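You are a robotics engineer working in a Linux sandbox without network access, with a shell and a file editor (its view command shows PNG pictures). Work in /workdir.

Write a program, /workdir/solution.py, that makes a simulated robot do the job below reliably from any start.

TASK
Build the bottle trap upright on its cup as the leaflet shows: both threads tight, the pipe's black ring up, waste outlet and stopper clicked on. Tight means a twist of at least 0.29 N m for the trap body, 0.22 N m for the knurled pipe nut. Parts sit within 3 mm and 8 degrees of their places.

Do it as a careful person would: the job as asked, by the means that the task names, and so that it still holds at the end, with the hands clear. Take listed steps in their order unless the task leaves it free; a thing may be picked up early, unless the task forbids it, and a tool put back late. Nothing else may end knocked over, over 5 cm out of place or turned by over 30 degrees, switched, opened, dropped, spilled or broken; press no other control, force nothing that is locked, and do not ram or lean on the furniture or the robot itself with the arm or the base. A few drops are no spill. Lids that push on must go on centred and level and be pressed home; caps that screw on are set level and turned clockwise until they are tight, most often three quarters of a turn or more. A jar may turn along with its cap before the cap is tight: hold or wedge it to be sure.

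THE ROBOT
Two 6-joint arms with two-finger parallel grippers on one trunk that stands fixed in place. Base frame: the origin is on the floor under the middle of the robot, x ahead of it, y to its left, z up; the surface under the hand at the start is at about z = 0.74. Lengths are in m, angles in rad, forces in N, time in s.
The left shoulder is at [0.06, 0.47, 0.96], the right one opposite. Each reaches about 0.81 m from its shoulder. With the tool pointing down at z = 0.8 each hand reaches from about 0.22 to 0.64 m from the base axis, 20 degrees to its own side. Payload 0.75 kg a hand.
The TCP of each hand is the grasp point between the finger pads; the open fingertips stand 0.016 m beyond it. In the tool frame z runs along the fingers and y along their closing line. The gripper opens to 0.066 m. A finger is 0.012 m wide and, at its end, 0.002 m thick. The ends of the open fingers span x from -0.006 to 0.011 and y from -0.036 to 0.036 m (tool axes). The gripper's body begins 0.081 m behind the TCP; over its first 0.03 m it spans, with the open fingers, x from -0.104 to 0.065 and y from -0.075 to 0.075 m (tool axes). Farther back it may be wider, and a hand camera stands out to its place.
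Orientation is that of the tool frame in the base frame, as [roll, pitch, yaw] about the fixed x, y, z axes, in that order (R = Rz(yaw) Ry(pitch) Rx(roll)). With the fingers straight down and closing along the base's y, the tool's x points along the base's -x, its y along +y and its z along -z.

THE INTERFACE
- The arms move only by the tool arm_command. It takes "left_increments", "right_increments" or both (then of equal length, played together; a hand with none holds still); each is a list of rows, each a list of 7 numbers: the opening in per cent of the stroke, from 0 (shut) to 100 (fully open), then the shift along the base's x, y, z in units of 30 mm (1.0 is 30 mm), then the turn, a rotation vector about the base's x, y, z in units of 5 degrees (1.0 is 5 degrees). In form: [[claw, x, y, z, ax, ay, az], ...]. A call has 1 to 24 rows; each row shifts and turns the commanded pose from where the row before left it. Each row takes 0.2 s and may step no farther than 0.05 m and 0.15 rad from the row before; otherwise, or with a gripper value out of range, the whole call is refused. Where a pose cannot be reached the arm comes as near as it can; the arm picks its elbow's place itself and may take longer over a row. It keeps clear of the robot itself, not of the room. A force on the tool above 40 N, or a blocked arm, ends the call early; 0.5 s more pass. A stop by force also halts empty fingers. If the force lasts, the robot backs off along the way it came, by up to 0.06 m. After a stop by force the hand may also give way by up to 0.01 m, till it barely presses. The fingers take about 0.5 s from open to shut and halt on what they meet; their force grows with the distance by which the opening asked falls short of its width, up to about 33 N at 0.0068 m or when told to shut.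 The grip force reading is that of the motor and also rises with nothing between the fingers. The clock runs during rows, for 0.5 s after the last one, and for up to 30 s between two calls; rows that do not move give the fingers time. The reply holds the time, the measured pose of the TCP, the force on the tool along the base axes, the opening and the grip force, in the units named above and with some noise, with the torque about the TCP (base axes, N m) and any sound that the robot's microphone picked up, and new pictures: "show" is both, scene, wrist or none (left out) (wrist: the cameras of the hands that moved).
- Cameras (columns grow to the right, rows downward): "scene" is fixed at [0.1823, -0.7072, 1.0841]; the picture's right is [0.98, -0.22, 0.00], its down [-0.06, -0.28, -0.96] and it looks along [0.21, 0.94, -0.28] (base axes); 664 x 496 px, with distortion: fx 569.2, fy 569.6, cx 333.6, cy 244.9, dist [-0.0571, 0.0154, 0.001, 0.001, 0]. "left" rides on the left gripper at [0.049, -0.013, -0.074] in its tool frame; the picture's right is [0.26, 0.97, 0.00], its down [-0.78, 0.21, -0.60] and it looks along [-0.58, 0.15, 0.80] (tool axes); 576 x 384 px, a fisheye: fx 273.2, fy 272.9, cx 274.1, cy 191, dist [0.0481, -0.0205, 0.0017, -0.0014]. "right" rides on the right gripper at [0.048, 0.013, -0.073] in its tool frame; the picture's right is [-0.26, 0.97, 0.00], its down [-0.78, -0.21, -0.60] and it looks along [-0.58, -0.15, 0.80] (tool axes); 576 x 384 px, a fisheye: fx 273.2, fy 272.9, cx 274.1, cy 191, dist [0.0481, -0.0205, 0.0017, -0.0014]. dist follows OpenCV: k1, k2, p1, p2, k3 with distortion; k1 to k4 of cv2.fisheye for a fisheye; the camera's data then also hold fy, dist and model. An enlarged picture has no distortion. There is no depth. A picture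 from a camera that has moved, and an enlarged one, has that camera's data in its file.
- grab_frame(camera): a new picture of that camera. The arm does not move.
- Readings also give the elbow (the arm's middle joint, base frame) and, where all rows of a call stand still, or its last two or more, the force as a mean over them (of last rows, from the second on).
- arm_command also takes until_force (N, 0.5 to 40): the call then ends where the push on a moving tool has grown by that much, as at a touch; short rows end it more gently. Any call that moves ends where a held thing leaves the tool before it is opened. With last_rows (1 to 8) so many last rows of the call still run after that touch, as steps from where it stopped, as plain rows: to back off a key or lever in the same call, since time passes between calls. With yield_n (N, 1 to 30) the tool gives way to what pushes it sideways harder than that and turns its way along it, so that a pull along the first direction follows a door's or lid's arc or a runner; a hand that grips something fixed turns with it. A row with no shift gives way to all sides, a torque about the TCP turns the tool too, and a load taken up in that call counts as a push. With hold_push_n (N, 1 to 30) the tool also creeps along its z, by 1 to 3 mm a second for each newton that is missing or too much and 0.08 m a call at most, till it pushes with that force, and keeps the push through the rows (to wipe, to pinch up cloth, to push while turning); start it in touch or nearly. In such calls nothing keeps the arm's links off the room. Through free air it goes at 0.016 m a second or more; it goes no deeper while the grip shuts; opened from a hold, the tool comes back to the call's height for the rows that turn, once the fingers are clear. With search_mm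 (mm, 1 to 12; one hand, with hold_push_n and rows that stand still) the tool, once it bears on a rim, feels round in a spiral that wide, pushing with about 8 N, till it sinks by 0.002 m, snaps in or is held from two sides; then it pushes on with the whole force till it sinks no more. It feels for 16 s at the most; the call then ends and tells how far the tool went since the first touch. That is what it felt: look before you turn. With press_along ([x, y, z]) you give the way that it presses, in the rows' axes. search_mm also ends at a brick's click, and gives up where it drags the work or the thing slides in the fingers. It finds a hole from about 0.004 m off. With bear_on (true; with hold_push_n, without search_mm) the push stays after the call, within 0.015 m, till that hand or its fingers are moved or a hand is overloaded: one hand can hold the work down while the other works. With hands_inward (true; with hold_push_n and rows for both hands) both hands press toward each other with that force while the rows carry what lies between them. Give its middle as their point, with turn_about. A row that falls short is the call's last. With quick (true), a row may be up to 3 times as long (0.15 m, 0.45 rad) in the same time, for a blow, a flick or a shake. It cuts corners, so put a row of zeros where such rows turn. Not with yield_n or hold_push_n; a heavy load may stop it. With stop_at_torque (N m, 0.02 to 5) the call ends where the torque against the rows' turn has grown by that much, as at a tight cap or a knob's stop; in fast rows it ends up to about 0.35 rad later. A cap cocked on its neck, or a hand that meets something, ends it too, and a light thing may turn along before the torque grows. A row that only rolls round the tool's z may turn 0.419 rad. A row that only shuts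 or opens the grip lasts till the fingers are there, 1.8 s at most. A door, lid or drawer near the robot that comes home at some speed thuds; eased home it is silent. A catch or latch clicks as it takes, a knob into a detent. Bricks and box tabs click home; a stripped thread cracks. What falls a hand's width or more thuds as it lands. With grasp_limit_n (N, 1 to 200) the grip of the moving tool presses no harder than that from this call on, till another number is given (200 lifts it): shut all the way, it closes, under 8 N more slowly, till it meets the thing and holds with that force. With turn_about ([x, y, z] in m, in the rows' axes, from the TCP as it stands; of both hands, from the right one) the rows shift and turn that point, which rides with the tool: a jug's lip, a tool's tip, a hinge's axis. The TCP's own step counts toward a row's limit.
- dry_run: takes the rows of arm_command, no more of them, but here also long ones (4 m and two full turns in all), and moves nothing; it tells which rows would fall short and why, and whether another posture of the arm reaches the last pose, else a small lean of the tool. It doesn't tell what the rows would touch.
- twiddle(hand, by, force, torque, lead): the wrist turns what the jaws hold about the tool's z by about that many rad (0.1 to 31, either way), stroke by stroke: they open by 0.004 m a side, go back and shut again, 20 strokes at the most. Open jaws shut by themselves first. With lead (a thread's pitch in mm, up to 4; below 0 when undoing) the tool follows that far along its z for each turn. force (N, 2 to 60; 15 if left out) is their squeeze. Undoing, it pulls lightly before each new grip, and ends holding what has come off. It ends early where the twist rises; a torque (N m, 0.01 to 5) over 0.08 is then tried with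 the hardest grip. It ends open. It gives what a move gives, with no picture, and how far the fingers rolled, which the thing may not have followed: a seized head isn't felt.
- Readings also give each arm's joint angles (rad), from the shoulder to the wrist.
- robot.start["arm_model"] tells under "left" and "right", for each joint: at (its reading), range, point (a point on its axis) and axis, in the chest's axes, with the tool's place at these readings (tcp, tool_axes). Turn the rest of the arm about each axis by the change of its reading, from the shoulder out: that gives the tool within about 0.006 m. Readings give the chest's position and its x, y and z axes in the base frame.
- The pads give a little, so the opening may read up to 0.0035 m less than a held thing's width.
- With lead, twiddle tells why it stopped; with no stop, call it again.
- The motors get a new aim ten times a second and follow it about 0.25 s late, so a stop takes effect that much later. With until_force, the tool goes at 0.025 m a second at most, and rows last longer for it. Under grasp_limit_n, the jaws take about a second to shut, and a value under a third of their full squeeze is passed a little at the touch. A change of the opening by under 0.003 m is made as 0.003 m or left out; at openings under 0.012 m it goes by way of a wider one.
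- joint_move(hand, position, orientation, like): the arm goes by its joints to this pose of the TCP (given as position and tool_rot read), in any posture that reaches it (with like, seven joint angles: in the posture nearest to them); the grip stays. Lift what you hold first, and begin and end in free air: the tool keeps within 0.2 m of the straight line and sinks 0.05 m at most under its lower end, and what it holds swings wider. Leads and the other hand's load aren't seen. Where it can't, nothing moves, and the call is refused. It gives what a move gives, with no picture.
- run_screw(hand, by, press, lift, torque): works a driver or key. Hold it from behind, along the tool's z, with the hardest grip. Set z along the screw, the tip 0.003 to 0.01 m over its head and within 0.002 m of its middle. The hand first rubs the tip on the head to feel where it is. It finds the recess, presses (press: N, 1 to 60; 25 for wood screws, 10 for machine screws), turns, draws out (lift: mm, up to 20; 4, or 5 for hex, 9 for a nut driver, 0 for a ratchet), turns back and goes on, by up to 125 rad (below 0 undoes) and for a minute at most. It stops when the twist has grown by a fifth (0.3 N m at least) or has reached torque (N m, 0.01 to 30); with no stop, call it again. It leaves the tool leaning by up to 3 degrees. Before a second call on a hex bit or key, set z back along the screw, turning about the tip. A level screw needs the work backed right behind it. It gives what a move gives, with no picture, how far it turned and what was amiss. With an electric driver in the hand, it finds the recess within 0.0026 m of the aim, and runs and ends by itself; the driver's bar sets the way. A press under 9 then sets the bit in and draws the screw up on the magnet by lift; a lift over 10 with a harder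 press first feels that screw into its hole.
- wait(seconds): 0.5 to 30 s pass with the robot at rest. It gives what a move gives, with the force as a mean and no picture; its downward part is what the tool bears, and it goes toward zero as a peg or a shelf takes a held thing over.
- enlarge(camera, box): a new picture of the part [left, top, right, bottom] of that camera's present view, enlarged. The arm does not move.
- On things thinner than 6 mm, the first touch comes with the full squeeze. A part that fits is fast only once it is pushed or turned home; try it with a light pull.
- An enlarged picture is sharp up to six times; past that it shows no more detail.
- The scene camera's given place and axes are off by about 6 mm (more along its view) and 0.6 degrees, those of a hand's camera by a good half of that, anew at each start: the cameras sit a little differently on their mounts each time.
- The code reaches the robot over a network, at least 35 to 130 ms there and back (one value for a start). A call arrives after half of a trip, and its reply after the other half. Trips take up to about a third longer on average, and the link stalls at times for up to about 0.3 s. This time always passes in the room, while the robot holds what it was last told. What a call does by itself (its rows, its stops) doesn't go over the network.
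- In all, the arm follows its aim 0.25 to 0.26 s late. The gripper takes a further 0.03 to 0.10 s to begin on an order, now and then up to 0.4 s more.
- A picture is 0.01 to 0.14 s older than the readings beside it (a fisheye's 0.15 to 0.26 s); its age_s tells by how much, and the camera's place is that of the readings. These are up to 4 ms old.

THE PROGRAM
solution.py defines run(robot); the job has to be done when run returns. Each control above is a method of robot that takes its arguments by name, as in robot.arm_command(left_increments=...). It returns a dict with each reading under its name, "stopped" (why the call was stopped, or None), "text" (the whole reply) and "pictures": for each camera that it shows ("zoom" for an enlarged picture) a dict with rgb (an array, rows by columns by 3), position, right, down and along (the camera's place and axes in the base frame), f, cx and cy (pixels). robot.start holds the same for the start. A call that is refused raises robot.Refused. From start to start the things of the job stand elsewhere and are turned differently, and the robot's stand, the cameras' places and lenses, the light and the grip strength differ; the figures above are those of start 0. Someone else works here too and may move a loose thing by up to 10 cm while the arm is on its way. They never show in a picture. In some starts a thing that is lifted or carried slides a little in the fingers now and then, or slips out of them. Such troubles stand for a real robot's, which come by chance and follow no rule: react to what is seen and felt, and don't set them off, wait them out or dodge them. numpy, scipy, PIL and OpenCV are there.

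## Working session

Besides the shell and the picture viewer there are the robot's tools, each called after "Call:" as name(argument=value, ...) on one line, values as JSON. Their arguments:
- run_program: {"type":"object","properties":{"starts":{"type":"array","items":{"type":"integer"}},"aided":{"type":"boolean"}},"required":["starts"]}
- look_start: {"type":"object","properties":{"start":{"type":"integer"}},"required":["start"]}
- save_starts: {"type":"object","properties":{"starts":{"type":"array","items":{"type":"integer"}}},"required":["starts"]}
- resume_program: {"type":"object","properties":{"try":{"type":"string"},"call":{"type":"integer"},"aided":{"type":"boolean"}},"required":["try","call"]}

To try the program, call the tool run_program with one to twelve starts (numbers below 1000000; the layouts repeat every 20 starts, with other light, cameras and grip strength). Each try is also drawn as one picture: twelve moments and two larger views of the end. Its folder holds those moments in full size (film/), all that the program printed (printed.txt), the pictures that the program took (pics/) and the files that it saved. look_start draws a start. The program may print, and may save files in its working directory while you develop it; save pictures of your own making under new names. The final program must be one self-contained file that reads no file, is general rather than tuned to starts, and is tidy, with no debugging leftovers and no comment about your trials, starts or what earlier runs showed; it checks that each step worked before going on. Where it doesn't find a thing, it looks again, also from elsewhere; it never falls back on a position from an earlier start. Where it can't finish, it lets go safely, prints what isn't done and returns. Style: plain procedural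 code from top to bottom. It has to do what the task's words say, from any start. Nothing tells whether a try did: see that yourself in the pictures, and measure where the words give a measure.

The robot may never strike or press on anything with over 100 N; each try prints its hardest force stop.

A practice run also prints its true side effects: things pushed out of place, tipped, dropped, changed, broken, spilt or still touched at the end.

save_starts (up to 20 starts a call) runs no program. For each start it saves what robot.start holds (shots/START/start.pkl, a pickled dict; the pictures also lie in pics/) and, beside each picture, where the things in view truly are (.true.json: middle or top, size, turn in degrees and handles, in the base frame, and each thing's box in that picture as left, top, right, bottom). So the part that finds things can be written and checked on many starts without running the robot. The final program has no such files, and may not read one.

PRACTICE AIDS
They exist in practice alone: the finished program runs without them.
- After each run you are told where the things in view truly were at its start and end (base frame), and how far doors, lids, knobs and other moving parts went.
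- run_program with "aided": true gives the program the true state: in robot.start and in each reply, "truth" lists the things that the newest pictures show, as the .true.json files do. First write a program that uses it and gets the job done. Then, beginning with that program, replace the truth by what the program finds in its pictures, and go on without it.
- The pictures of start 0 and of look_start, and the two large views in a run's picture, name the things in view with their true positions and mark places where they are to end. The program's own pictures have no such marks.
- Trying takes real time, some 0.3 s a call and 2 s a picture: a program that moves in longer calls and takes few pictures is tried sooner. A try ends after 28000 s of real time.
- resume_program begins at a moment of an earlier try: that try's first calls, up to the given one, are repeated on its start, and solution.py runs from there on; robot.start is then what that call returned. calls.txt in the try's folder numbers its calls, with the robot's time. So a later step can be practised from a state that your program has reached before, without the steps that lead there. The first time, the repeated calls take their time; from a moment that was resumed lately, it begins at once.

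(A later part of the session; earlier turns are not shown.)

```bash
cd /workdir; sed -n 1,290p dev/p6_job.py
```

```text
def set_up(robot):
    for store in (state, things, attempts):
        store.clear()
    state.update(robot=robot, reading=robot.start)
    for hand in HANDS:
        set_up_arm(hand)
    for hand in HANDS:
        anchor(hand)
        calibrate_mount(hand)


def holder_points(site):
    return site + UP * HOLD_HEIGHT + (hand_points("right") - HOLD_POINT) @ leaning("right", site, HOLD_TILT).T


def in_holders_way(site, room):
    """The loose parts that leave less than this room to the hand that holds the cup at a site."""
    points = holder_points(site)
    return {name for name, thing in things.items() if name != "cup" and clearance(points, [thing]) < min(room, clearance(points, []))}


def table_grid(xs, ys):
    """Places on the table, and how far each lies outside the left and the right tray."""
    places = np.stack(np.meshgrid(xs, ys, TABLE), -1).reshape(-1, 3)
    beyond = np.array([np.abs((places - middle) @ axes.T) - TRAY_HALF for middle, axes in state["trays"]])
    return places, np.linalg.norm(np.maximum(beyond, 0), axis=2) + np.minimum(beyond.max(2), 0)


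def choose_site(gone):
    """The place on the bare table that both arms reach best, with room for the hand that holds the cup once these parts are gone."""
    here = things["cup"]["base"]
    sites, outside = table_grid(here[0] + 0.004 * np.arange(-75, 50), here[1] + 0.004 * np.arange(-90, 75))
    way = np.linalg.norm((sites - here)[:, :2], axis=1)
    front = max(0.32, 0.03 + min(middle[0] - np.abs(axes[:, 0]) @ TRAY_HALF for middle, axes in state["trays"]))
    free = (outside.min(0) > 0.04) & (sites[:, 0] > front - 0.005 * (way < 0.001)) & (reach("right", sites) < 0.735) & (reach("left", sites) < 0.56)
    for name, thing in things.items():
        free &= (name == "cup") | (np.linalg.norm(sites - thing["base"], axis=1) > 0.08)
    if not free.any():
        raise LookupError("there is no free place that both hands reach")
    cost = np.maximum(reach("right", sites) - 0.13, reach("left", sites)) + 0.1 * way - 0.012 * (way < 0.001)
    return min(zip(sites[free], cost[free]), key=lambda pair: pair[1] + 0.06 * len(in_holders_way(pair[0], 0.012) - set(gone)))[0]


def free_spot(name, hand):
    """A place between the trays, or on or beside the right one, where a hand can stand a part out of the way, in reach of the part's own hand."""
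    spots, outside = table_grid(np.arange(0.3, 0.52, 0.01), np.arange(-0.3, 0.4, 0.01))
    (left, _), (right, _) = state["trays"]
    spots[outside[1] < 0, 2] = TRAY_FLOOR
    between = (right[1] < spots[:, 1]) & (spots[:, 1] < left[1])
    free = (outside[1] < -0.04) | ((outside.min(0) > 0.04) & (between | (outside[1] < 0.07)))
    others, hands = [thing for key, thing in things.items() if key != name], {hand, GRIPS[name]["hand"]}
    holder = holder_points(things["cup"]["base"]) if "cup" in things and name != "cup" else np.ones((1, 3))

    def merit(spot):
        rooms = [clearance(holder, [standing(name, spot)]), *(np.linalg.norm(spot - thing["base"]) - 0.06 for thing in others)]
        rooms += [clearance(spot + UP * 0.02 + hand_points(owner) @ leaning(owner, spot, 0.8).T, others) for owner in hands]
        limits = [reach(owner, spot) - (0.53 if owner == GRIPS[name]["hand"] == "left" else 0.66) for owner in hands]
        return min(*rooms, 0.03) - max(*limits, 0) - 0.02 * reach(hand, spot)

    return max(spots[free], key=merit)


def watch(hand, height):
    """Take an open hand to its post beside the trap, from where it sees this height from the side."""
    foot = things["cup"]["base"]
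    post = foot + UP * max(height + 0.025, 0.11) - outward(hand, foot) * (0.13 if hand == "left" else 0.18)
    points = hand_points(hand) @ leaning(hand, post, 0.55).T
    while clearance(post + points, things.values()) < 0.02 and post[2] < TABLE + 0.26:
        post = post + UP * 0.02
    arms[hand]["opening"] = WIDE
    if np.linalg.norm(pose(hand)[0] - post) > 0.03 or reading(hand, "finger_gap") < WIDE - 0.005:
        travel(hand, TCP, upright(0.55), post)


def find_trap(hand, height):
    """See the trap from a hand's post, and search for it if it is not where it was."""
    watch(hand, height)
    if see(hand, "cup", 0.015, 0.004) is None:
        find_again(hand, "cup", things["cup"]["parts"], things["cup"]["base"])
        watch(hand, height)
        see(hand, "cup")


def gauge(part, trap, feet, span, trust):
    """Where a part's foot lies from the trap's foot, and the part as the first hand sees it; feet holds where each hand that is to look last saw the trap's foot."""
    eyes = list(feet)
    offset = part["base"] - feet[eyes[0]]
    level = np.clip(height_of(trap), offset[2], offset[2] + height_of(part))
    weight, depth = np.diag([trust, trust, 0.002]), max(0.004, 0.66 * span)
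    total, views, first = weight @ offset, 0, None
    for hand in eyes:
        view, lower = look_at(hand, feet[hand] + UP * level, 0.05), {**trap, "base": feet[hand]}
        upper = fit(view, {**part, "base": feet[hand] + offset}, [lower], span, depth, 0.04)
        lower = fit(view, lower, [upper], span, depth, 0.012)
        if upper["match"] < 0.47 or ("pipe" not in part["parts"] and not colour_fits(view, upper, [lower])):
            continue
        if hand == eyes[0]:
            first = upper
        if lower["match"] > 0.45:
            feet[hand] = lower["base"] + (upper["base"] - lower["base"]) @ lower["axis"] * (lower["axis"] - UP)
            ray = unit(upper["base"] - view["at"])
            across_ray = (np.eye(3) - 0.95 * np.outer(ray, ray)) * min(1, upper["match"] / 0.7, lower["match"] / 0.7) ** 4
            weight, total, views = weight + across_ray, total + across_ray @ (upper["base"] - feet[hand]), views + 1
            offset = np.linalg.solve(weight, total)
    return (offset if views else None), first


def grip_of(name):
    """How a thing is held; the trap is taken by the body's neck once that is on."""
    parts = things[name]["parts"]
    if name == "cup" and "body" in parts:
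        return {**GRIPS["body"], "height": parts["body"] + GRIPS["body"]["height"]}
    return GRIPS[name]


def best_tilt(name):
    """The tilt of the right hand that leaves it room on its way to a part and lets it reach over the trap; one that was tried before counts less."""
    grip, merits = GRIPS[name], {}
    at = things[name]["base"] + UP * grip["height"]
    over = things["cup"]["base"] + UP * (height_of(things["cup"]) + 0.02 + grip["height"])
    others = [thing for key, thing in things.items() if key != name]
    for tilt in np.radians([45, 50, 40, 35, 30, 25, 20]):
        tool = leaning("right", at, tilt)
        points = at + (hand_points("right") - grip["point"]) @ tool.T
        room = min(points[:len(HAND_BODY), 2].min() - TRAY_RIM, *(clearance(points - tool[:, 2] * back, others) for back in np.linspace(0, 0.11, 8)))
        elbow = solve("right", np.r_[joints("right")[:5], 0], np.array(grip["point"]), upright(tilt), over)[2]
        merits[tilt] = min(room / 0.012, 1) + min((elbow - 0.2) / 0.3, 1) - 0.2 * attempts[name, tilt]
    tilt = max(merits, key=merits.get)
    attempts[name, tilt] += 1
    return tilt


def holds(hand, gap):
    return abs(reading(hand, "finger_gap") - gap) < min(0.004, 0.6 * gap)


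def approach(name, grip, axis):
    """Bring the open fingers round a thing, looking at it on the way; tells whether it stayed in its place."""
    hand, point = grip["hand"], np.array(grip["point"])
    tilt = math.atan2(-axis[0], -axis[2])
    for back, span, stray in ((0.11, 0.03, 0.04), (0.04, 0.012, 0.012)):
        thing = things[name]
        goal = thing["base"] + thing["axis"] * grip["height"]
        arms[hand]["opening"] = WIDE if back > 0.1 or tilt else grip["open"]
        travel(hand, point, axis, goal - leaning(hand, goal, tilt)[:, 2] * back)
        off = see(hand, name, span)
        if off is None:
            find_again(hand, name, thing["parts"], thing["base"])
        if off is None or off > stray:
            return False
    goal = things[name]["base"] + things[name]["axis"] * grip["height"]
    move(hand, point, axis, goal, speed=0.01)
    settle(hand, point, axis, goal)
    return True


def take(name):
    """Pick a thing up and find out how it sits in the fingers."""
    for _ in range(5):
        grip = grip_of(name)
        hand, axis = grip["hand"], upright(best_tilt(name) if grip["hand"] == "right" else 0.0)
        if not approach(name, grip, axis):
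            continue
        set_grip(hand, 0.0)
        if holds(hand, grip["gap"]):
            break
        set_grip(hand, grip["open"])
        retreat(hand, 0.05)
    else:
        raise LookupError(f"the {name} could not be gripped")
    thing = things.pop(name)
    thing.pop("seen", None)
    arms[hand].update(held=in_tool(hand, thing), grip=grip, origin=thing["base"])
    check_hold(hand, 0.005)
    move(hand, arms[hand]["held"]["base"], axis, thing["base"] + UP * 0.025, speed=0.015)
    check_hold(hand, 0.008)


def check_hold(hand, span):
    """Make sure that a thing is still in the fingers, and see where it is in them."""
    if not holds(hand, arms[hand]["grip"]["gap"]):
        raise RuntimeError(f"the {hand} hand has lost what it held")
    guess = in_room(hand, arms[hand]["held"])
    found = fit(look(hand, guess, span), guess, (), span, 0.004)
    if found["match"] > 0.5:
        arms[hand]["held"] = in_tool(hand, found)


def carry(hand, foot, speed=None, learn=True):
    """Bring the foot of what a hand holds to a place, upright."""
    held = arms[hand]["held"]
    if speed is None:
        travel(hand, held["base"], held["axis"], foot)
    else:
        move(hand, held["base"], held["axis"], foot, speed=speed, learn=learn)


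def release(hand):
    set_grip(hand, arms[hand]["grip"]["open"])
    thing, arms[hand]["held"] = in_room(hand, arms[hand]["held"]), None
    return thing


def put_down(hand, foot):
    """Stand what a hand holds on the table or a tray."""
    carry(hand, foot + UP * 0.025)
    check_hold(hand, 0.008)
    carry(hand, foot + UP * 0.005, 0.01)
    carry(hand, foot - UP * 0.0015, 0.004, False)
    thing = release(hand)
    things[next(iter(thing["parts"]))] = {"parts": thing["parts"], "base": np.r_[thing["base"][:2], foot[2]], "axis": UP}
    retreat(hand, 0.05)


def recover(hand):
    """After a mishap, get a hand clear, and find again what it has lost."""
    arm = arms[hand]
    if arm["held"] and holds(hand, arm["grip"]["gap"]):
        carry(hand, in_room(hand, arm["held"])["base"] + UP * 0.02, 0.01)
        return
    lost = release(hand) if arm["held"] else set_grip(hand, WIDE)
    retreat(hand, 0.05)
    if lost:
        arm["opening"] = WIDE
        find_again(hand, next(iter(lost["parts"])), lost["parts"], lost["base"])


def shift_trap(gone):
    """Move the cup, with what is screwed on it, to where both hands can work on it."""
    if not arms["left"]["held"]:
        state["site"] = choose_site(gone)
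        if np.linalg.norm(state["site"] - things["cup"]["base"]) < 0.015:
            return True
        park("right")
        take("cup")
    put_down("left", state["site"])
    find_trap("left", height_of(things["cup"]))
    return np.linalg.norm(state["site"] - things["cup"]["base"]) < 0.015


def set_on(name):
    """Centre a held part over the trap by both cameras, lower it on and let it go."""
    hand, at, trap = GRIPS[name]["hand"], FITS_AT[name], things["cup"]
    feet, span, low = dict.fromkeys((hand, other(hand)), trap["base"]), 0.012, False
    state["snapped"] = False
    away = (in_room(hand, arms[hand]["held"])["base"] - trap["base"]) * [1, 1, 0]
    if name == "body" and np.linalg.norm(away) > 0.13:
        carry(hand, trap["base"] + unit(away) * 0.1 + UP * 0.03)
    carry(hand, trap["base"] + UP * (height_of(trap) + 0.02))
    for _ in range(12):
        if not holds(hand, GRIPS[name]["gap"]):
            raise RuntimeError(f"the {hand} hand has lost the {name}")
        felt = in_room(hand, arms[hand]["held"])["base"] - feet[hand]
        offset, seen = gauge(in_room(hand, arms[hand]["held"]), trap, feet, span, 0.02)
        if offset is None and not low:
            raise RuntimeError(f"the {name} is not seen over the trap")
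        if low and at["release"] and offset is not None:
            offset[2] = felt[2]
        elif seen:
            arms[hand]["held"] = in_tool(hand, seen)
        held, miss, span = arms[hand]["held"], math.inf if offset is None else math.hypot(*offset[:2]), 0.005
        feet[hand] = in_room(hand, held)["base"] - (felt if offset is None else offset)
        if at["release"]:
            deep = max(at["release"], at["mouth"] - 0.0055)
            if low and miss < 0.003 and offset[2] < (deep + at["mouth"]) / 2:
                break
        else:
            deep = at["mouth"] + 0.002 - (TIPS - held["base"]) @ held["axis"]
            if low and miss < 0.0015 and -0.0014 < offset[2] - deep < 0.002:
                break
        low = miss < (0.0015 if at["release"] else 0.002) and offset[2] < at["mouth"] + 0.008 and not (low and at["release"])
        goal = feet[hand] + UP * (deep if low else at["mouth"] + 0.005)
        if low and at["release"]:
            path = plan(hand, joints(hand), held["base"], held["axis"], feet[hand] + UP * (at["mouth"] + 0.002), speed=0.004)
            follow(hand, path + plan(hand, path[-1], held["base"], held["axis"], goal, speed=0.003), False)
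        else:
            carry(hand, goal, 0.004 if low else 0.008)
            settle(hand, held["base"], held["axis"], goal, 0.0011, 0.0012 if low else 0.002, 3)
    else:
        raise RuntimeError(f"the {name} would not go on")
    if at["release"] and deep > at["release"]:
        carry(hand, feet[hand] + UP * at["release"], 0.007, False)
    release(hand)
    trap["parts"] = {**trap["parts"], name: at["rest"]}
    retreat(hand, 0.05)


def trap_without(*names):
```

```bash
cd /workdir; sed -n 290,560p dev/p6_job.py; cat dev/dbg.py; cat dev/summ.py dev/ed.py dev/mk.sh dev/showfits.py dev/ds.py dev/lib.py dev/sim.py
```

```text
def trap_without(*names):
    trap = things["cup"]
    return {"parts": {name: height for name, height in trap["parts"].items() if name not in names}, "base": trap["base"], "axis": trap["axis"]}


def inspect(name, eyes, height, span):
    """The offset of a part on the trap from the trap's foot, and the part as it is seen."""
    trap = trap_without(name, "washer") if name == "nut" else trap_without(name)
    return gauge(standing(name, trap["base"] + UP * height), trap, dict.fromkeys(eyes, trap["base"]), span, 0.1)


def seated(name):
    """Whether a part that was let go has come to rest in its place; if not, it is found again."""
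    hand, at = GRIPS[name]["hand"], FITS_AT[name]
    watch(hand, at["mouth"])
    for height in np.linspace(at["rest"], at["mouth"], 2 + int((at["mouth"] - at["rest"]) / 0.022)):
        offset, seen = inspect(name, (hand, other(hand)), height, 0.012)
        if offset is not None:
            break
    if offset is not None and offset[2] < at["rest"] + at["slack"] and math.hypot(*offset[:2]) < 0.005:
        if name in THREADS:
            things["cup"]["parts"][name] = offset[2]
        see(hand, "cup", 0.01, 0.0)
        return True
    things["cup"] = trap_without(name)
    if offset is None:
        find_again(hand, name, {name: 0.0}, things["cup"]["base"])
    else:
        things[name] = seen or standing(name, things["cup"]["base"] + offset)
    return False


def add(name):
    """Put a part on the trap."""
    hand = GRIPS[name]["hand"]
    find_trap(other(hand), FITS_AT[name]["mouth"])
    if not arms[hand]["held"]:
        take(name)
    set_on(name)
    return seated(name)


def over_trap(point, height, roll):
    """Bring the left fingertips over the trap's axis at this height; gives the foot of that axis as their camera sees it."""
    trap = things["cup"]
    travel("left", point, upright(0), trap["base"] + UP * height, roll)
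    level = min(height, height_of(trap)) - 0.01
    found = fit(look_at("left", trap["base"] + UP * level, 0.05), trap, (), 0.007, 0.004, 0.02)
    if found["match"] < 0.42:
        raise RuntimeError("the trap is not seen under the hand")
    return np.r_[(found["base"] + found["axis"] * level)[:2], found["base"][2]]


def grip_top(name, roll):
    """Take the body by its neck, or the nut, from above; gives the joint angles at which the left hand is upright there."""
    foot = things["cup"]["parts"][name]
    goal = over_trap(TIPS, foot + EXTENTS[name][1] + 0.008, roll) + UP * (foot + THREADS[name]["height"])
    move("left", TIPS, upright(0), goal, speed=0.008)
    settle("left", TIPS, upright(0), goal, 0.001)
    set_grip("left", 0.0)
    if not holds("left", THREADS[name]["gap"]):
        raise RuntimeError(f"the {name} is not between the fingers")
    return solve("left", joints("left"), TIPS, upright(0), pose("left", None, TIPS)[0])


def leave_top():
    things["cup"] = {"parts": things["cup"]["parts"], "base": np.r_[pose("left", None, TIPS)[0][:2], TABLE], "axis": UP}
    set_grip("left", WIDE)
    retreat("left", 0.02)


def twist(name, angle, force):
    """Turn a part clockwise while pressing the trap on the table, whose friction keeps the cup still until the thread is snug."""
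    command = pushing("left", grip_top(name, -STROKE / 2), force)
    count = int(angle / 0.13) + 1
    play("left", [rolled("left", command, angle * np.clip(step / count, 0, 1)) for step in range(-1, count + 4)])
    leave_top()


def thread_left(name):
    """How far a part has still to sink on its thread."""
    parts = things["cup"]["parts"]
    watch("right", FITS_AT[name]["home"])
    offset = inspect(name, ("right",), parts[name], 0.007)[0]
    if offset is None:
        raise RuntimeError(f"the {name} is not seen on the trap")
    parts[name] = offset[2]
    return offset[2] - FITS_AT[name]["home"]


def run_down(name):
    """Turn a part until it sinks no farther on its thread."""
    left = thread_left(name)
    for _ in range(9):
        twist(name, STROKE, 14 if name == "body" else 12)
        before, left = left, thread_left(name)
        if left < 0.0018 and before - left < 0.5 * PITCH * STROKE / (2 * math.pi):
            return
    raise RuntimeError(f"the {name} does not run down its thread")


def aim_spout():
    """Spin the snug trap until its spout, seen from above, points away from the hand that is to hold the cup."""
    for _ in range(4):
        trap = things["cup"]
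        travel("left", TCP, upright(0), trap["base"] + UP * 0.27)
        view = look("left", trap, 0.0)
        spout, away = find_spout(view, fit(view, trap, (), 0.008, 0.004, 0.012)), outward("right", trap["base"])
        angle = (math.atan2(np.cross(away, spout)[2], away @ spout) - 0.3) % (2 * math.pi)
        if angle < 1.0 or angle > 2 * math.pi - 0.9:
            return
        twist("nut" if "nut" in trap["parts"] else "body", angle, 7)
    raise RuntimeError("the spout could not be turned away")


def make_room():
    """Move the parts aside that stand where the hand is to hold the cup."""
    if arms["right"]["held"]:
        put_down("right", arms["right"]["origin"])
    for name in in_holders_way(things["cup"]["base"], 0.003):
        take(name)
        put_down(GRIPS[name]["hand"], free_spot(name, GRIPS[name]["hand"]))
        attempts.clear()


def hold_cup():
    axis = upright(HOLD_TILT)
    for back in (0.13, 0.055):
        goal = things["cup"]["base"] + UP * HOLD_HEIGHT
        travel("right", HOLD_POINT, axis, goal - leaning("right", goal, HOLD_TILT)[:, 2] * back)
        if see("right", "cup", 0.01, 0.004) is None:
            raise RuntimeError("the trap is not seen")
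    goal = things["cup"]["base"] + UP * HOLD_HEIGHT
    move("right", HOLD_POINT, axis, goal, speed=0.01)
    settle("right", HOLD_POINT, axis, goal, 0.0015, 0.002)
    set_grip("right", 0.0)
    if not holds("right", 2 * PROFILES["cup"][2, 0]):
        raise RuntimeError("the cup is not between the fingers")


def free_roll(name):
    """The roll of the left wrist from which it can turn a little way without meeting the hand that holds the cup."""
    goal = things["cup"]["base"] + UP * (things["cup"]["parts"][name] + THREADS[name]["height"])
    rolls = np.arange(-2.9, 2.95, 0.1)
    q = solve("left", np.r_[joints("left")[:5], 0], TIPS, upright(0), goal)
    gaps = path_clearance("left", [rolled("left", np.r_[q[:5], -arms["left"]["offset"][5]], roll) for roll in rolls])[:, 1]
    return rolls[np.argmax([gaps[k:k + 7].min() for k in range(len(rolls) - 7)])]


def tighten(name):
    """Hold the cup and twist a snug part home; gives the greatest twist that the wrist read."""
    goal = THREADS[name]["twist"] + 0.12
    hold_cup()
    roll, peak = free_roll(name), 0.0
    for _ in range(3):
        command, angle, torque = pushing("left", grip_top(name, roll), 4), 0.0, 0.0
        while angle < 0.6 and torque < goal:
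            angle += np.clip((goal + 0.03 - torque) / 4, 0.012, 0.07)
            play("left", [rolled("left", command, angle)] * 4)
            torque = abs(reading("left", "moment")[2])
            peak = max(peak, torque)
        play("left", [command_for("left", joints("left"))] * 2)
        leave_top()
        if peak >= goal:
            break
    retreat("left", 0.08)
    set_grip("right", WIDE)
    retreat("right", 0.09)
    return peak


def screw(name):
    """Screw the body or the nut tight."""
    make_room()
    find_trap("right", FITS_AT[name]["home"])
    run_down(name)
    aim_spout()
    if tighten(name) < THREADS[name]["twist"] + 0.06:
        return False
    things["cup"]["parts"][name] = FITS_AT[name]["home"]
    return True


def press(name):
    """Press a part straight down with the left fingertips until it clicks."""
    point, at = np.array([0.0034, 0, 0.016]), FITS_AT[name]
    top = at["rest"] + EXTENTS[name][1]
    if not state["snapped"]:
        find_trap("right", at["mouth"])
        arms["left"]["opening"] = CLICKS[name]
        goal = over_trap(point, top + 0.025, 0.0) + UP * top
        move("left", point, upright(0), goal + UP * 0.004, speed=0.01)
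        settle("left", point, upright(0), goal + UP * 0.004, 0.001, 0.002)
        move("left", point, upright(0), goal, speed=0.004, learn=False)
        q = solve("left", joints("left"), point, upright(0), np.r_[goal[:2], pose("left", None, point)[0][2]])
        for force in range(4, 49, 4):
            play("left", [pushing("left", q, force)] * 4)
            if state["snapped"]:
                break
        retreat("left", 0.04)
    if state["snapped"]:
        things["cup"]["parts"][name] = at["home"]
    return state["snapped"]


def achieve(action, *arguments):
    """Try a step until it is seen to have worked, getting the hands clear after a mishap."""
    mishap = None
    for _ in range(6):
        try:
            for hand in HANDS if mishap else ():
                recover(hand)
            mishap = None
            if action(*arguments):
                return
        except RuntimeError as trouble:
            mishap = trouble
    raise LookupError(mishap or "it did not work")


def clear_hands():
    """Put back what a hand still holds, and take both hands away."""
    for hand in HANDS:
        try:
            if arms[hand]["held"]:
                put_down(hand, arms[hand]["origin"])
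            elif reading(hand, "grasp_force") > 5:
                set_grip(hand, WIDE)
                retreat(hand, 0.06)
            park(hand)
        except RuntimeError as trouble:
            print(f"Not clear: {trouble}.")


def run(robot):
    set_up(robot)
    steps = [
        ("find the parts", survey), ("stand the cup between the arms", shift_trap, ()), ("put on the seal", add, "seal"),
        ("put on the body", add, "body"), ("screw the body tight", screw, "body"), ("bring the trap into reach", shift_trap, ("pipe", "nut")),
        ("put in the pipe", add, "pipe"), ("put on the washer", add, "washer"), ("put on the nut", add, "nut"), ("screw the nut tight", screw, "nut"),
        ("put on the outlet", add, "outlet"), ("click the outlet home", press, "outlet"), ("put in the sieve", add, "sieve"),
        ("put on the stopper", add, "stopper"), ("click the stopper home", press, "stopper"),
    ]
    while steps:
        try:
            achieve(*steps[0][1:])
        except (LookupError, robot.Refused) as trouble:
            print(f"Stopped because {trouble}. Not done: {', '.join(step[0] for step in steps)}.")
            break
        steps.pop(0)
    else:
        print("The bottle trap is built.")
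    clear_hands()

import pickle,copy,base64,time,traceback
np.set_printoptions(precision=1, suppress=True, linewidth=220)
TRUE={'cup':'trap cup','seal':'cup seal','washer':'pipe washer','body':'trap body','pipe':'inlet pipe','nut':'knurled pipe nut','outlet':'waste outlet','sieve':'hair sieve','stopper':'mushroom stopper'}
LOG=[]; FITS=[]; MOVES=[]; TRACE=[]; DEV={'n':0,'truth':{},'t0':time.time(),'depth':0}; _call=call; _fit=fit; _follow=follow
def log(*a): TRACE.append(f"{DEV['n']:4d} "+'  '*DEV['depth']+' '.join(str(x) for x in a))
def call(name, **kw):
    r=_call(name, **kw); DEV['n']+=1
    LOG.append(dict(n=DEV['n'],name=name,kw=kw,r={k:v for k,v in r.items() if k not in('pictures','text')},cmd={h:arms[h].get('command') for h in arms}))
    if r.get('truth'): DEV['truth'].update({t['name']:{**t,'n':DEV['n']} for t in r['truth']})
    if r['stopped']: log('STOP',r['stopped'])
    extra=[l for l in r['text'].split('\n') if l and not l.startswith(('left_','right_','t:','chest','left joints','right joints','stops so far')) and name not in('enlarge','grab_frame')]
    if extra: log('TEXT',extra)
    return r
def true_base(n):
    t=DEV['truth'].get(TRUE[n])
    if t is None: return np.zeros(3)
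    y=np.radians(t['yaw']); return np.array([*t['centre'][:2],t['foot_top_z'][0]])-heading(y)*0.0135*(n=='body')
def truth_of(n):
    t=DEV['truth'].get(TRUE[n]); return '' if t is None else f"[{n} {true_base(n)*1e3} yaw {t['yaw']} tilt {t['tilt']} @{t['n']}]"
def slim(t): return {k:v for k,v in t.items() if k!='seen'}
def fit(view,thing,others=(),*a,**kw):
    t=_fit(view,thing,others,*a,**kw); v={k:w for k,w in view.items() if k not in('smooth','rgb')}
    v['rgb']=FITS[-1]['view']['rgb'] if FITS and FITS[-1]['n']==DEV['n'] else cv2.imencode('.jpg',view['rgb'],[1,93])[1].tobytes()
    FITS.append(dict(n=DEV['n'],view=v,guess=slim(thing),thing=slim(t),others=[slim(o) for o in others],a=a,kw=kw)); n=list(t['parts'])
    log(f"fit {n[0]}{'+'+n[-1] if len(n)>1 else ''} base {t['base']*1e3} moved {(t['base']-thing['base'])*1e3} axis {np.degrees(t['axis'][:2])} m {t['match']:.2f}"+('' if t.get('spout') is None else f" sp {np.degrees(np.arctan2(t['spout'][1],t['spout'][0])):.0f}/{DEV['truth'].get('trap body',{}).get('yaw')}"),truth_of(n[0]))
    return t
def follow(hand,path,learn=True):
    b=joints(hand); lag=arms[hand]['lag'].copy(); c0=arms[hand]['command'].copy(); _follow(hand,path,learn); err=pose(hand)[0]-pose(hand,path[-1])[0]
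    MOVES.append(dict(n=DEV['n'],hand=hand,begin=b,path=np.array(path),now=joints(hand),lag=lag,cmd0=c0,cmd=arms[hand]['command'].copy(),learn=learn,held=arms[hand].get('held') is not None,err=err))
    log(f"{hand} -> {pose(hand)[0]*1e3} rows {len(path)} err {err*1e3} q {np.degrees(joints(hand)).round()} F {reading(hand,'force')}")
def rep(h,tag=''):
    p,R,_=pose(h); log(f"{tag} {h} tcp={p*1e3} lag={((joints(h)-arms[h]['command'])*1e3).round(0)} F={reading(h,'force')} M={reading(h,'moment')} gap={reading(h,'finger_gap')} grip={reading(h,'grasp_force')}")
def brief(x):
    if isinstance(x,np.ndarray): return str(x*1e3) if x.size<=3 else 'array'
    if isinstance(x,dict): return '{'+'+'.join(x['parts'])+'}' if 'parts' in x else '{}'
    if isinstance(x,(tuple,list)): return '('+', '.join(brief(y) for y in x)+')'
    return f'{x:.4f}' if isinstance(x,float) else str(x)
def checkpoint(name):
    log('CHECKPOINT',name,DEV['n'])
    pickle.dump(dict(dev={**DEV,'depth':0},state={k:v for k,v in state.items() if k not in('robot','reading')},reading={k:v for k,v in state['reading'].items() if k!='pictures'},arms=arms,sightings=sightings,things=things),open(f"ck_{DEV['n']:04d}_{name}.pkl",'wb'))
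def traced(name,after=None,ck=False):
    if name not in globals(): return
    f=globals()[name]
    def g(*a,**k):
        if ck and DEV['depth']==0: checkpoint(name+'_'+'_'.join(x for x in a if isinstance(x,str)))
        log(f"> {name}{brief(a)} t={state.get('reading',{}).get('t')} real={time.time()-DEV['t0']:.0f}"); DEV['depth']+=1
        try: r=f(*a,**k)
        except Exception as e: log('EXC',repr(e), traceback.format_exc() if type(e) not in (RuntimeError,LookupError) else ''); raise
        finally: DEV['depth']-=1
        if r is not None: log(f'< {name}',brief(r))
        if after: after(*a)
        return r
    globals()[name]=g
def show_things(*a):
    for n,t in things.items(): log(f"   {n} {t['base']*1e3} err {(t['base']-true_base(n))*1e3}")
    for h in HANDS: log('   offsets',h,np.degrees(arms[h]['offset']),arms[h]['shift']*1e3)
def save():
    open('trace.txt','w').write('\n'.join(TRACE)+'\n')
    pickle.dump(dict(log=LOG,moves=MOVES,fits=FITS,arms=arms,sightings=sightings,things=things,trays=state.get('trays')),open('log.pkl','wb'))
def restore(robot):
    d=pickle.loads(base64.b64decode(RESUME)); state.update(d['state'],robot=robot,reading=d['reading']); arms.update(d['arms']); sightings[:]=d['sightings']; things.update(d['things']); DEV.update(d['dev'],t0=time.time())
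traced('survey',show_things,True)
for name in ('shift_trap','add','screw','press'): traced(name,None,True)
traced('park')
for name in ('find_again','search','choose_site','take','set_on','gauge','seated','tighten','grip_top','hold_cup','watch','inspect','best_tilt','recover','calibrate_mount','find_trap','approach','put_down','twist','thread_left','run_down','aim_spout','free_roll','clear_hands','make_room','free_spot'): traced(name)
_play=play
def play(h,cs):
    _play(h,cs)
    if len(cs)==4 and np.allclose(cs[0],cs[3]): rep(h,'step')
_set_grip=set_grip
def set_grip(h,o):
    _set_grip(h,o); rep(h,f'grip {o}')
_run=globals().get('run')
def run(robot):
    try: (main if 'main' in globals() else _run)(robot)
    except Exception as e: log(traceback.format_exc()); print('CRASH',repr(e)[:100])
    finally: save(); print('real',round(time.time()-DEV['t0']))
import sys,glob,re
for run in sorted(glob.glob(f'/workdir/runs/{sys.argv[1]}'),key=lambda s:(s.split('/')[-1][:3],int(s.split('start')[-1]))):
    try: L=open(run+'/trace.txt').read().split('\n')
    except FileNotFoundError: print(run,'no trace'); continue
    ev=[]; last=None; g=0; name=None
    for l in L:
        n=l[:4].strip(); b=l[5:].strip()
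        if b.startswith('> set_on'): name=b[9:].split(')')[0]; g=0
        if b.startswith('< gauge') and name: g+=1
        if name and (b.startswith('> seated') or b.startswith('EXC')):
            if g>5: ev.append(f'{name}x{g}')
            name=None
        if b.startswith('EXC') and (n,b[:60])!=last: ev.append(f'{n}:{b[4:].replace("RuntimeError","").replace("LookupError","L")[:70]}'); last=(n,b[:60])
        if b.startswith('< tighten'): ev.append('T'+b[10:14])
        if b.startswith('< seated False'): ev.append(f'{n}:UNSEATED')
        if b.startswith('< approach False'): ev.append(f'{n}:reapproach')
        if b.startswith('> find_again'): ev.append(f'{n}:find{b[12:].split("{")[0]}')
        if b.startswith('TEXT') and 'heard' in b and 'snap' not in b: ev.append(f'{n}:{b[5:40]}')
        if b.startswith('STOP') : ev.append(f'{n}:STOP{b[19:70]}')
    print(run.split('/')[-1],' '.join(ev)[:int(sys.argv[2]) if len(sys.argv)>2 else 700])
def sub(f,a,b,n=1):
    f='/workdir/dev/'+{'1':'p1_geo','2':'p2_shapes','3':'p3_vis','4':'p4_mot','5':'p5_see','6':'p6_job','d':'dbg'}.get(str(f),str(f))+'.py'
    s=open(f).read(); assert s.count(a)>=1,(f,a); assert n==0 or s.count(a)==n,(f,a,s.count(a)); open(f,'w').write(s.replace(a,b))
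def redef(f,name,new):
    import re
    f='/workdir/dev/'+{'1':'p1_geo','2':'p2_shapes','3':'p3_vis','4':'p4_mot','5':'p5_see','6':'p6_job','d':'dbg'}.get(str(f),str(f))+'.py'
    s=open(f).read(); a=s.index(f'\ndef {name}(')+1; m=re.search(r'\n\n\n(?=\S)',s[a:]); b=a+m.start()+1 if m else len(s)
    open(f,'w').write(s[:a]+new.strip('\n')+'\n'+s[b:] if new.strip() else s[:a].rstrip('\n')+'\n'+s[b:])
#!/bin/bash
# mk.sh [-r checkpoint.pkl] extra files...   (p1..p6 always first)
cd /workdir; R=""; if [ "$1" = "-r" ]; then R=$2; shift; shift; fi
cat dev/p1_geo.py dev/p2_shapes.py dev/p3_vis.py dev/p4_mot.py dev/p5_see.py dev/p6_job.py "$@" > solution.py
if [ -n "$R" ]; then echo "RESUME='$(base64 -w0 $R)'" >> solution.py; python3 -c "import pickle;print('resume at call',pickle.load(open('$R','rb'))['dev']['n'])"; fi
python3 -m py_compile solution.py
exec(open('/workdir/dev/lib.py').read())
def load(run):
    d=pickle.load(open(glob.glob(f'/workdir/runs/{run}/log.pkl')[0],'rb'))
    for f in d['fits']:
        if isinstance(f['view']['rgb'],bytes): f['view']['rgb']=cv2.imdecode(np.frombuffer(f['view']['rgb'],np.uint8),1)
    return d
if __name__=='__main__':
    # showfits.py RUNGLOB cols n1 n2 lo-hi ...
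    d=load(sys.argv[1]); cols=int(sys.argv[2]); G={}; R=[[int(x) for x in a.split('-')] for a in sys.argv[3:]]
    for f in d['fits']:
        if any(r[0]<=f['n']<=r[-1] for r in R): G.setdefault(f['n'],{})[tuple(f['thing']['parts'])]=f
    sheet([overlay(next(iter(g.values()))['view'],[f['thing'] for f in g.values()]) for g in G.values()],cols,min(480,1600//cols),labels=[f"{n} "+' '.join(f"{list(f['thing']['parts'])[-1]} {f['thing']['match']:.2f}" for f in g.values()) for n,g in G.items()])
exec(open('/workdir/dev/showfits.py').read().split("if __name__")[0])
def dataset(runs,pred):
    out=[]
    for r in runs:
        d=load(r); T={}; TT={}
        for l in d['log']:
            for t in l['r'].get('truth') or []: T[NAME.get(t['name'],t['name'])]={**t,'n':l['n']}
            TT[l['n']]=dict(T)
        seen=set()
        for f in d['fits']:
            if pred(f) and f['n'] not in seen:
                seen.add(f['n']); f['truth']=TT[f['n']]; f['run']=r; out.append(f)
    return out
def view_of(f): v=f['view']; return make_view(v,v['at'],v['axes'],v['fingers'])
# dev loader: exec this to get the program's functions plus helpers
import sys,pickle,json,os,glob; sys.path.insert(0,'/workdir/dev')
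from sheet import sheet
from param_shapes import SYM,TRUE,FIXED
NAME={v:k for k,v in TRUE.items()}
for f in ('p1_geo','p2_shapes','p3_vis'):
    if os.path.exists(f'/workdir/dev/{f}.py'): exec(open(f'/workdir/dev/{f}.py').read())
np.set_printoptions(precision=2, suppress=True, linewidth=220)
def nominal(h):
    s=-1 if h=='left' else 1
    return np.array([48.4,12.8*s,-74.1])/1e3,nearest_rotation(np.array([[-0.2555*s,0.9667,0],[-0.776,-0.2055*s,-0.596],[-0.5765,-0.1525*s,0.803]]).T)
def overlay(view,things,sc=1,crop=None):
    im=cv2.resize(view['rgb'][...,::-1].copy(),None,fx=sc,fy=sc,interpolation=cv2.INTER_CUBIC); allp=[]
    for k,t in enumerate(things):
        pts,_=outline(view,t,0.0015,[o for o in things if o is not t]); px=(project(view,pts)+0.5)*sc-0.5; allp.append(px)
        for u,v in px: cv2.circle(im,(int(u*16),int(v*16)),14,[(0,0,255),(0,200,0),(255,0,255)][k%3],-1,cv2.LINE_AA,4)
    if crop and len(px:=np.vstack(allp)):
        c=(px.min(0)+px.max(0))/2; r=int((px.max(0)-px.min(0)).max()/2+12*sc); im=cv2.getRectSubPix(im,(2*r,2*r),(float(c[0]),float(c[1])))
    return im
def pose_of(r,h): return np.array(r[h+'_position']),Rotation.from_euler('xyz',r[h+'_tool_rot']).as_matrix()
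def hand_view(pic,r,h,eye):
    p,R=pose_of(r,h); g=r[h+'_finger_gap']
    return make_view(pic,p+R@eye,R@nominal(h)[1],[(p+R[:,1]*s*g/2,R*[1,s,1]) for s in (-1,1)])
# offline kinematics: exec after lib.py
import types
for f in ('p4_mot','p5_see'): exec(open(f'/workdir/dev/{f}.py').read())
def sim_start(k):
    s=pickle.load(open(f'/workdir/shots/{k}/start.pkl','rb')); state.update(robot=types.SimpleNamespace(start=s),reading=s,lenses={h:s['pictures'][h] for h in HANDS})
    for h in HANDS: set_up_arm(h)
def layout(k):
    S=pickle.load(open(glob.glob(f'/workdir/runs/02[56]_start{k}/survey.pkl')[0],'rb'))[-1]['truth']; out={}
    for n in TRUE:
        if TRUE[n] not in S: continue
        t=S[TRUE[n]]; y=np.radians(t['yaw']); s=np.array([np.cos(y),np.sin(y),0]); out[n]=dict(parts={n:0.},base=np.array([*t['centre'][:2],t['foot_top_z'][0]])-s*0.0135*(n=='body'),axis=UP,spout=s)
    return out,S
```

```bash
cd /workdir; python3 dev/summ.py '032*' 900; for s in 4 16; do echo ==== $s; grep -n "set_on(seal" -A14 runs/032_start$s/trace.txt | head -40 | cut -c1-230; done
```

```text
032_start4 87:('the seal is not seen over the trap') 98:('the seal is not seen over the trap') 111:('the seal is not seen over the trap') 119:('the seal is not seen over the trap') 127:('the seal is not seen over the trap') 138:('the seal is not seen over the trap')
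032_start6 T0.42 296:find(right, nut,  299:reapproach T0.35 441:STOP 6 (right hand): the held thing left the tool; the  441:('the right arm was stopped: stopped in row 6 (right hand): the held t 445:find(right, outlet,  479:L('the outlet is not to be found')
032_start8 39:('the right arm cannot reach its goal') 44:('the right arm cannot reach its goal') 49:('the right arm cannot reach its goal') 54:('the right arm cannot reach its goal') 59:('the right arm cannot reach its goal') 64:('the right arm cannot reach its goal')
032_start11 103:find(left, body,  106:reapproach 108:find(left, body,  111:reapproach 138:('the body is not seen over the trap') 144:find(right, cup,  178:L('the cup is not to be found') 181:STOP 8 (left hand): the force on the tool passed its li 181:('the left arm was stopped: stopped in row 8 (left hand): the force on
032_start12 T0.49 T0.35
032_start14 T0.52 T0.35
032_start15 T0.46 T0.34
032_start16 74:('the seal is not seen over the trap') 82:('the seal is not seen over the trap') 95:('the seal is not seen over the trap') sealx6 123:('the seal is not seen over the trap') 131:('the seal is not seen over the trap') 139:('the seal is not seen over the trap')
032_start17 100:find(left, body,  103:reapproach T0.44 T0.36
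032_start18 74:('the seal is not seen over the trap') 82:('the seal is not seen over the trap') 95:('the seal is not seen over the trap') 103:('the seal is not seen over the trap') 111:('the seal is not seen over the trap') 122:('the seal is not seen over the trap')
032_start19 72:('the seal is not seen over the trap') 80:('the seal is not seen over the trap') 89:('the seal is not seen over the trap') 97:('the seal is not seen over the trap') 105:('the seal is not seen over the trap') 122:('the seal is not seen over the trap')
032_start25 T0.59 T0.37
==== 4
119:  72   > set_on(seal) t=100.7 real=219
120-  73     left -> [346.2 142.5 833.5] rows 19 err [ 0.6  0.1 -1.4] q [48. 28. 95.  2. 60.  0.] F [-2.7, 1.9, -0.1]
121-  73     > gauge({seal}, {cup}, {}, 0.0120, 0.0200) t=105.6 real=225
122-  74       fit seal base [325.1 127.7 817.3] moved [-0.6  0.3 -0.3] axis [-0.2 -1.1] m 0.81 [seal [324. 128. 815.] yaw -119.0 tilt 4 @74]
123-  74       fit cup base [321.9 131.1 739.2] moved [-3.1  3.7  0.3] axis [-0.2 -0.3] m 0.77 [cup [320. 132. 740.] yaw -124.0 tilt 0 @74]
124-  75       fit seal base [327.9 123.4 816.3] moved [ 2.3 -4.1 -1.3] axis [ 3.5 -0.3] m 0.90 [seal [324. 128. 815.] yaw -119.0 tilt 4 @75]
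125-  75       fit cup base [325.5 128.  738.9] moved [ 0.5  0.6 -0.1] axis [-0.1  0.2] m 0.86 [cup [320. 132. 740.] yaw -124.0 tilt 0 @75]
126-  75     < gauge ([ 2.9 -4.  77.2], None)
127-  76     left -> [342.6 146.2 822.2] rows 4 err [-0.6 -0.4  0.9] q [48. 28. 97.  2. 58. -0.] F [-0.3, -0.5, 1.7]
128-  76     > gauge({seal}, {cup}, {}, 0.0050, 0.0200) t=108.2 real=232
129-  77       fit seal base [321.4 131.6 805.8] moved [-0.6  0.3 -0.5] axis [0.3 0.1] m 0.84 [seal [320. 132. 803.] yaw -119.0 tilt 4 @77]
130-  77       fit cup base [321.9 131.2 739.1] moved [-0.9 -0.3 -1.3] axis [-0.3 -0.1] m 0.81 [cup [320. 132. 740.] yaw -124.0 tilt 0 @77]
131-  78       fit seal base [324.  127.1 804.8] moved [-1.3 -1.6 -0.7] axis [ 3.5 -0.2] m 0.92 [seal [320. 132. 803.] yaw -119.0 tilt 4 @78]
132-  78       fit cup base [325.3 127.9 739. ] moved [-0.1 -0.3  0.1] axis [-0.2  0.2] m 0.85 [cup [320. 132. 740.] yaw -124.0 tilt 0 @78]
133-  78     < gauge ([-0.1  0.5 66.6], {seal})
--
164:  92   > set_on(seal) t=123.4 real=258
165-  93     left -> [346.2 142.3 835.8] rows 2 err [-0.3  0.3 -0.3] q [48. 28. 95.  1. 61. -1.] F [-2.8, 3.2, 0.4]
166-  93     > gauge({seal}, {cup}, {}, 0.0120, 0.0200) t=125.2 real=259
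167-  94       fit seal base [324.9 128.  819.4] moved [-0.  0.  0.] axis [ 0.  -0.2] m 0.84 [seal [324. 129. 817.] yaw -120.0 tilt 3 @94]
168-  94       fit cup base [321.9 131.2 739.3] moved [-3.4  3.7 -0.3] axis [-0.2 -0.3] m 0.77 [cup [320. 132. 740.] yaw -124.0 tilt 0 @94]
169-  95       fit seal base [327.6 123.2 818.9] moved [ 2.7 -4.8 -0.4] axis [ 3.3 -0.3] m 0.93 [seal [324. 128. 817.] yaw -120.0 tilt 3 @95]
170-  95       fit cup base [325.3 127.6 739.4] moved [-0.   0.1 -0.2] axis [-0.1  0.1] m 0.87 [cup [320. 132. 740.] yaw -124.0 tilt 0 @95]
171-  95     < gauge ([ 2.7 -3.8 79.3], None)
172-  96     left -> [343.  146.1 821.9] rows 4 err [-0.4 -0.1  0.3] q [48. 28. 97.  1. 58. -1.] F [1.1, -0.2, 1.9]
173-  96     > gauge({seal}, {cup}, {}, 0.0050, 0.0200) t=127.7 real=264
174-  97       fit seal base [321.9 131.6 805.2] moved [-0. -0. -0.] axis [-0.3 -0.2] m 0.84 [seal [321. 132. 803.] yaw -120.0 tilt 3 @97]
175-  97       fit cup base [322.  131.1 739.1] moved [-0.1 -0.7 -1. ] axis [-0.3 -0.1] m 0.79 [cup [320. 132. 740.] yaw -124.0 tilt 0 @97]
176-  98       fit seal base [324.5 127.3 804.5] moved [-0.4 -0.4 -0.1] axis [ 3.  -0.3] m 0.91 [seal [320. 132. 803.] yaw -120.0 tilt 3 @98]
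177-  98       fit cup base [325.5 128.2 739.1] moved [ 0.3  0.4 -0.3] axis [-0.1  0.1] m 0.85 [cup [320. 132. 740.] yaw -124.0 tilt 0 @98]
178-  98     < gauge (None, None)
--
192: 104   > set_on(seal) t=136.1 real=278
193- 105     left -> [345.6 142.5 835.5] rows 2 err [-0.2  0.5 -0.3] q [48. 28. 96.  1. 60.  0.] F [-3.1, 3.5, 1.2]
194- 105     > gauge({seal}, {cup}, {}, 0.0120, 0.0200) t=137.8 real=280
195- 106       fit seal base [324.6 127.9 819.1] moved [-0.  -0.   0.2] axis [-0.6 -1.1] m 0.81 [seal [323. 128. 817.] yaw -119.0 tilt 3 @106]
196- 106       fit cup base [322.1 131.  739.4] moved [-2.5  3.4  0.1] axis [-0.2 -0.3] m 0.76 [cup [320. 132. 740.] yaw -124.0 tilt 0 @106]
197- 107       fit seal base [326.8 123.1 818.4] moved [-0.3 -1.9 -1. ] axis [ 3.  -0.3] m 0.93 [seal [323. 128. 817.] yaw -119.0 tilt 3 @107]
198- 107       fit cup base [324.8 127.8 739.3] moved [0.2 0.2 0.1] axis [-0.   0.1] m 0.87 [cup [320. 132. 740.] yaw -124.0 tilt 0 @107]
199- 107     < gauge ([ 2.8 -3.1 78.7], {seal})
==== 16
118:  71   > set_on(seal) t=96.5 real=211
119-  72     left -> [343.7  85.4 836.4] rows 17 err [ 0.5  0.9 -1.5] q [52. 34. 84.  3. 66.  1.] F [-2.5, 3.8, -0.2]
120-  72     > gauge({seal}, {cup}, {}, 0.0120, 0.0200) t=100.9 real=217
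121-  73       fit seal base [321.6  74.1 818.1] moved [-0.  -0.1 -0.1] axis [-0.7 -0.2] m 0.86 [seal [316.  73. 817.] yaw -106.0 tilt 1 @73]
122-  73       fit cup base [321.3  73.2 740.4] moved [0.3 0.  0.5] axis [0.1 0. ] m 0.78 [cup [316.  73. 740.] yaw -81.0 tilt 0 @73]
123-  74       fit seal base [321.2  73.1 817.3] moved [-0.4 -1.1 -1. ] axis [ 0.7 -1.3] m 0.85 [seal [316.  73. 817.] yaw -106.0 tilt 1 @74]
124-  74       fit cup base [321.3  73.1 739.5] moved [ 0.2 -0.1 -0.3] axis [-0.   0.1] m 0.84 [cup [316.  73. 740.] yaw -81.0 tilt 0 @74]
125-  74     < gauge (None, None)
126-  74     EXC RuntimeError('the seal is not seen over the trap') 
127-  74   EXC RuntimeError('the seal is not seen over the trap') 
128-  74 > recover(left) t=100.9 real=220
129-  75   left -> [342.9  85.8 856.1] rows 5 err [-0.8  0.2 -0.2] q [52. 32. 83.  4. 68.  1.] F [1.2, -2.2, -2.8]
130-  75 > recover(right) t=103.6 real=223
131-  76   grip 0.066 right tcp=[245.8 -84.  853.2] lag=[  1.  13.   6. -10.  -3.   7.] F=[1.2, 1.4, 0.5] M=[-0.1, 0.08, -0.02] gap=0.066 grip=0.0
132-  77   right -> [ 234.  -109.7  894. ] rows 5 err [-0.2 -1.7 -1.5] q [ 64.   1. 129.   1.  19.  -1.] F [2.5, 3.8, -2.2]
--
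139:  79   > set_on(seal) t=108.6 real=232
140-  80     left -> [342.5  86.4 836.9] rows 2 err [-0.5  2.  -1.1] q [52. 33. 85.  4. 65.  1.] F [-0.2, -0.3, 2.4]
141-  80     > gauge({seal}, {cup}, {}, 0.0120, 0.0200) t=110.3 real=234
142-  81       fit seal base [320.4  74.9 818.6] moved [-0.  -0.1 -0.3] axis [-1.   0.1] m 0.86 [seal [315.  74. 818.] yaw -106.0 tilt 1 @81]
143-  81       fit cup base [321.1  73.4 739.6] moved [ 0.2  0.3 -0.3] axis [ 0.1 -0. ] m 0.78 [cup [316.  73. 740.] yaw -81.0 tilt 0 @81]
144-  82       fit seal base [319.9  74.3 817.6] moved [-0.5 -0.7 -1.3] axis [ 0.4 -1. ] m 0.85 [seal [315.  74. 817.] yaw -106.0 tilt 1 @82]
145-  82       fit cup base [321.1  73.3 739.5] moved [ 0.2  0.2 -0.4] axis [0.  0.1] m 0.85 [cup [316.  73. 740.] yaw -81.0 tilt 0 @82]
146-  82     < gauge (None, None)
147-  82     EXC RuntimeError('the seal is not seen over the trap') 
148-  82   EXC RuntimeError('the seal is not seen over the trap') 
149-  82 > recover(left) t=110.3 real=237
150-  83   left -> [343.1  86.2 856.2] rows 5 err [ 0.6 -0.1 -0.7] q [52. 31. 84.  4. 68.  1.] F [0.1, -1.0, -3.0]
151-  83 > recover(right) t=113.0 real=239
152-  84   grip 0.066 right tcp=[243.2 -88.3 850.7] lag=[ 1. 11. 12. -0. -2. -2.] F=[-0.6, -1.9, -0.6] M=[0.1, -0.07, 0.01] gap=0.066 grip=0.0
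153-  85   right -> [ 233.2 -111.9  894.2] rows 5 err [1.5 0.3 1.1] q [ 64.   1. 130.   1.  19.  -1.] F [2.2, 3.7, -0.8]
--
160:  88   > set_on(seal) t=118.8 real=247
161-  89     left -> [343.4  85.2 837.7] rows 3 err [ 0.2  0.6 -0.2] q [52. 33. 85.  4. 65.  1.] F [0.1, -0.6, 1.3]
162-  89     > gauge({seal}, {cup}, {}, 0.0120, 0.0200) t=120.7 real=249
163-  90       fit seal base [321.4  73.6 819.4] moved [ 0.  -0.1 -0.3] axis [-1.3  0.1] m 0.85 [seal [316.  73. 818.] yaw -106.0 tilt 1 @90]
164-  90       fit cup base [321.3  72.9 740.3] moved [ 0.2 -0.4  0.5] axis [0.1 0.1] m 0.79 [cup [316.  73. 740.] yaw -81.0 tilt 0 @90]
165-  91       fit seal base [320.7  72.7 818.6] moved [-0.4 -1.2 -0.3] axis [ 0.2 -1.2] m 0.84 [seal [316.  73. 818.] yaw -106.0 tilt 1 @91]
166-  91       fit cup base [320.8  72.8 739.8] moved [-0.3 -0.4 -0.1] axis [0.1 0. ] m 0.84 [cup [316.  73. 740.] yaw -81.0 tilt 0 @91]
167-  91     < gauge ([-0.   0.6 79.1], {seal})
```

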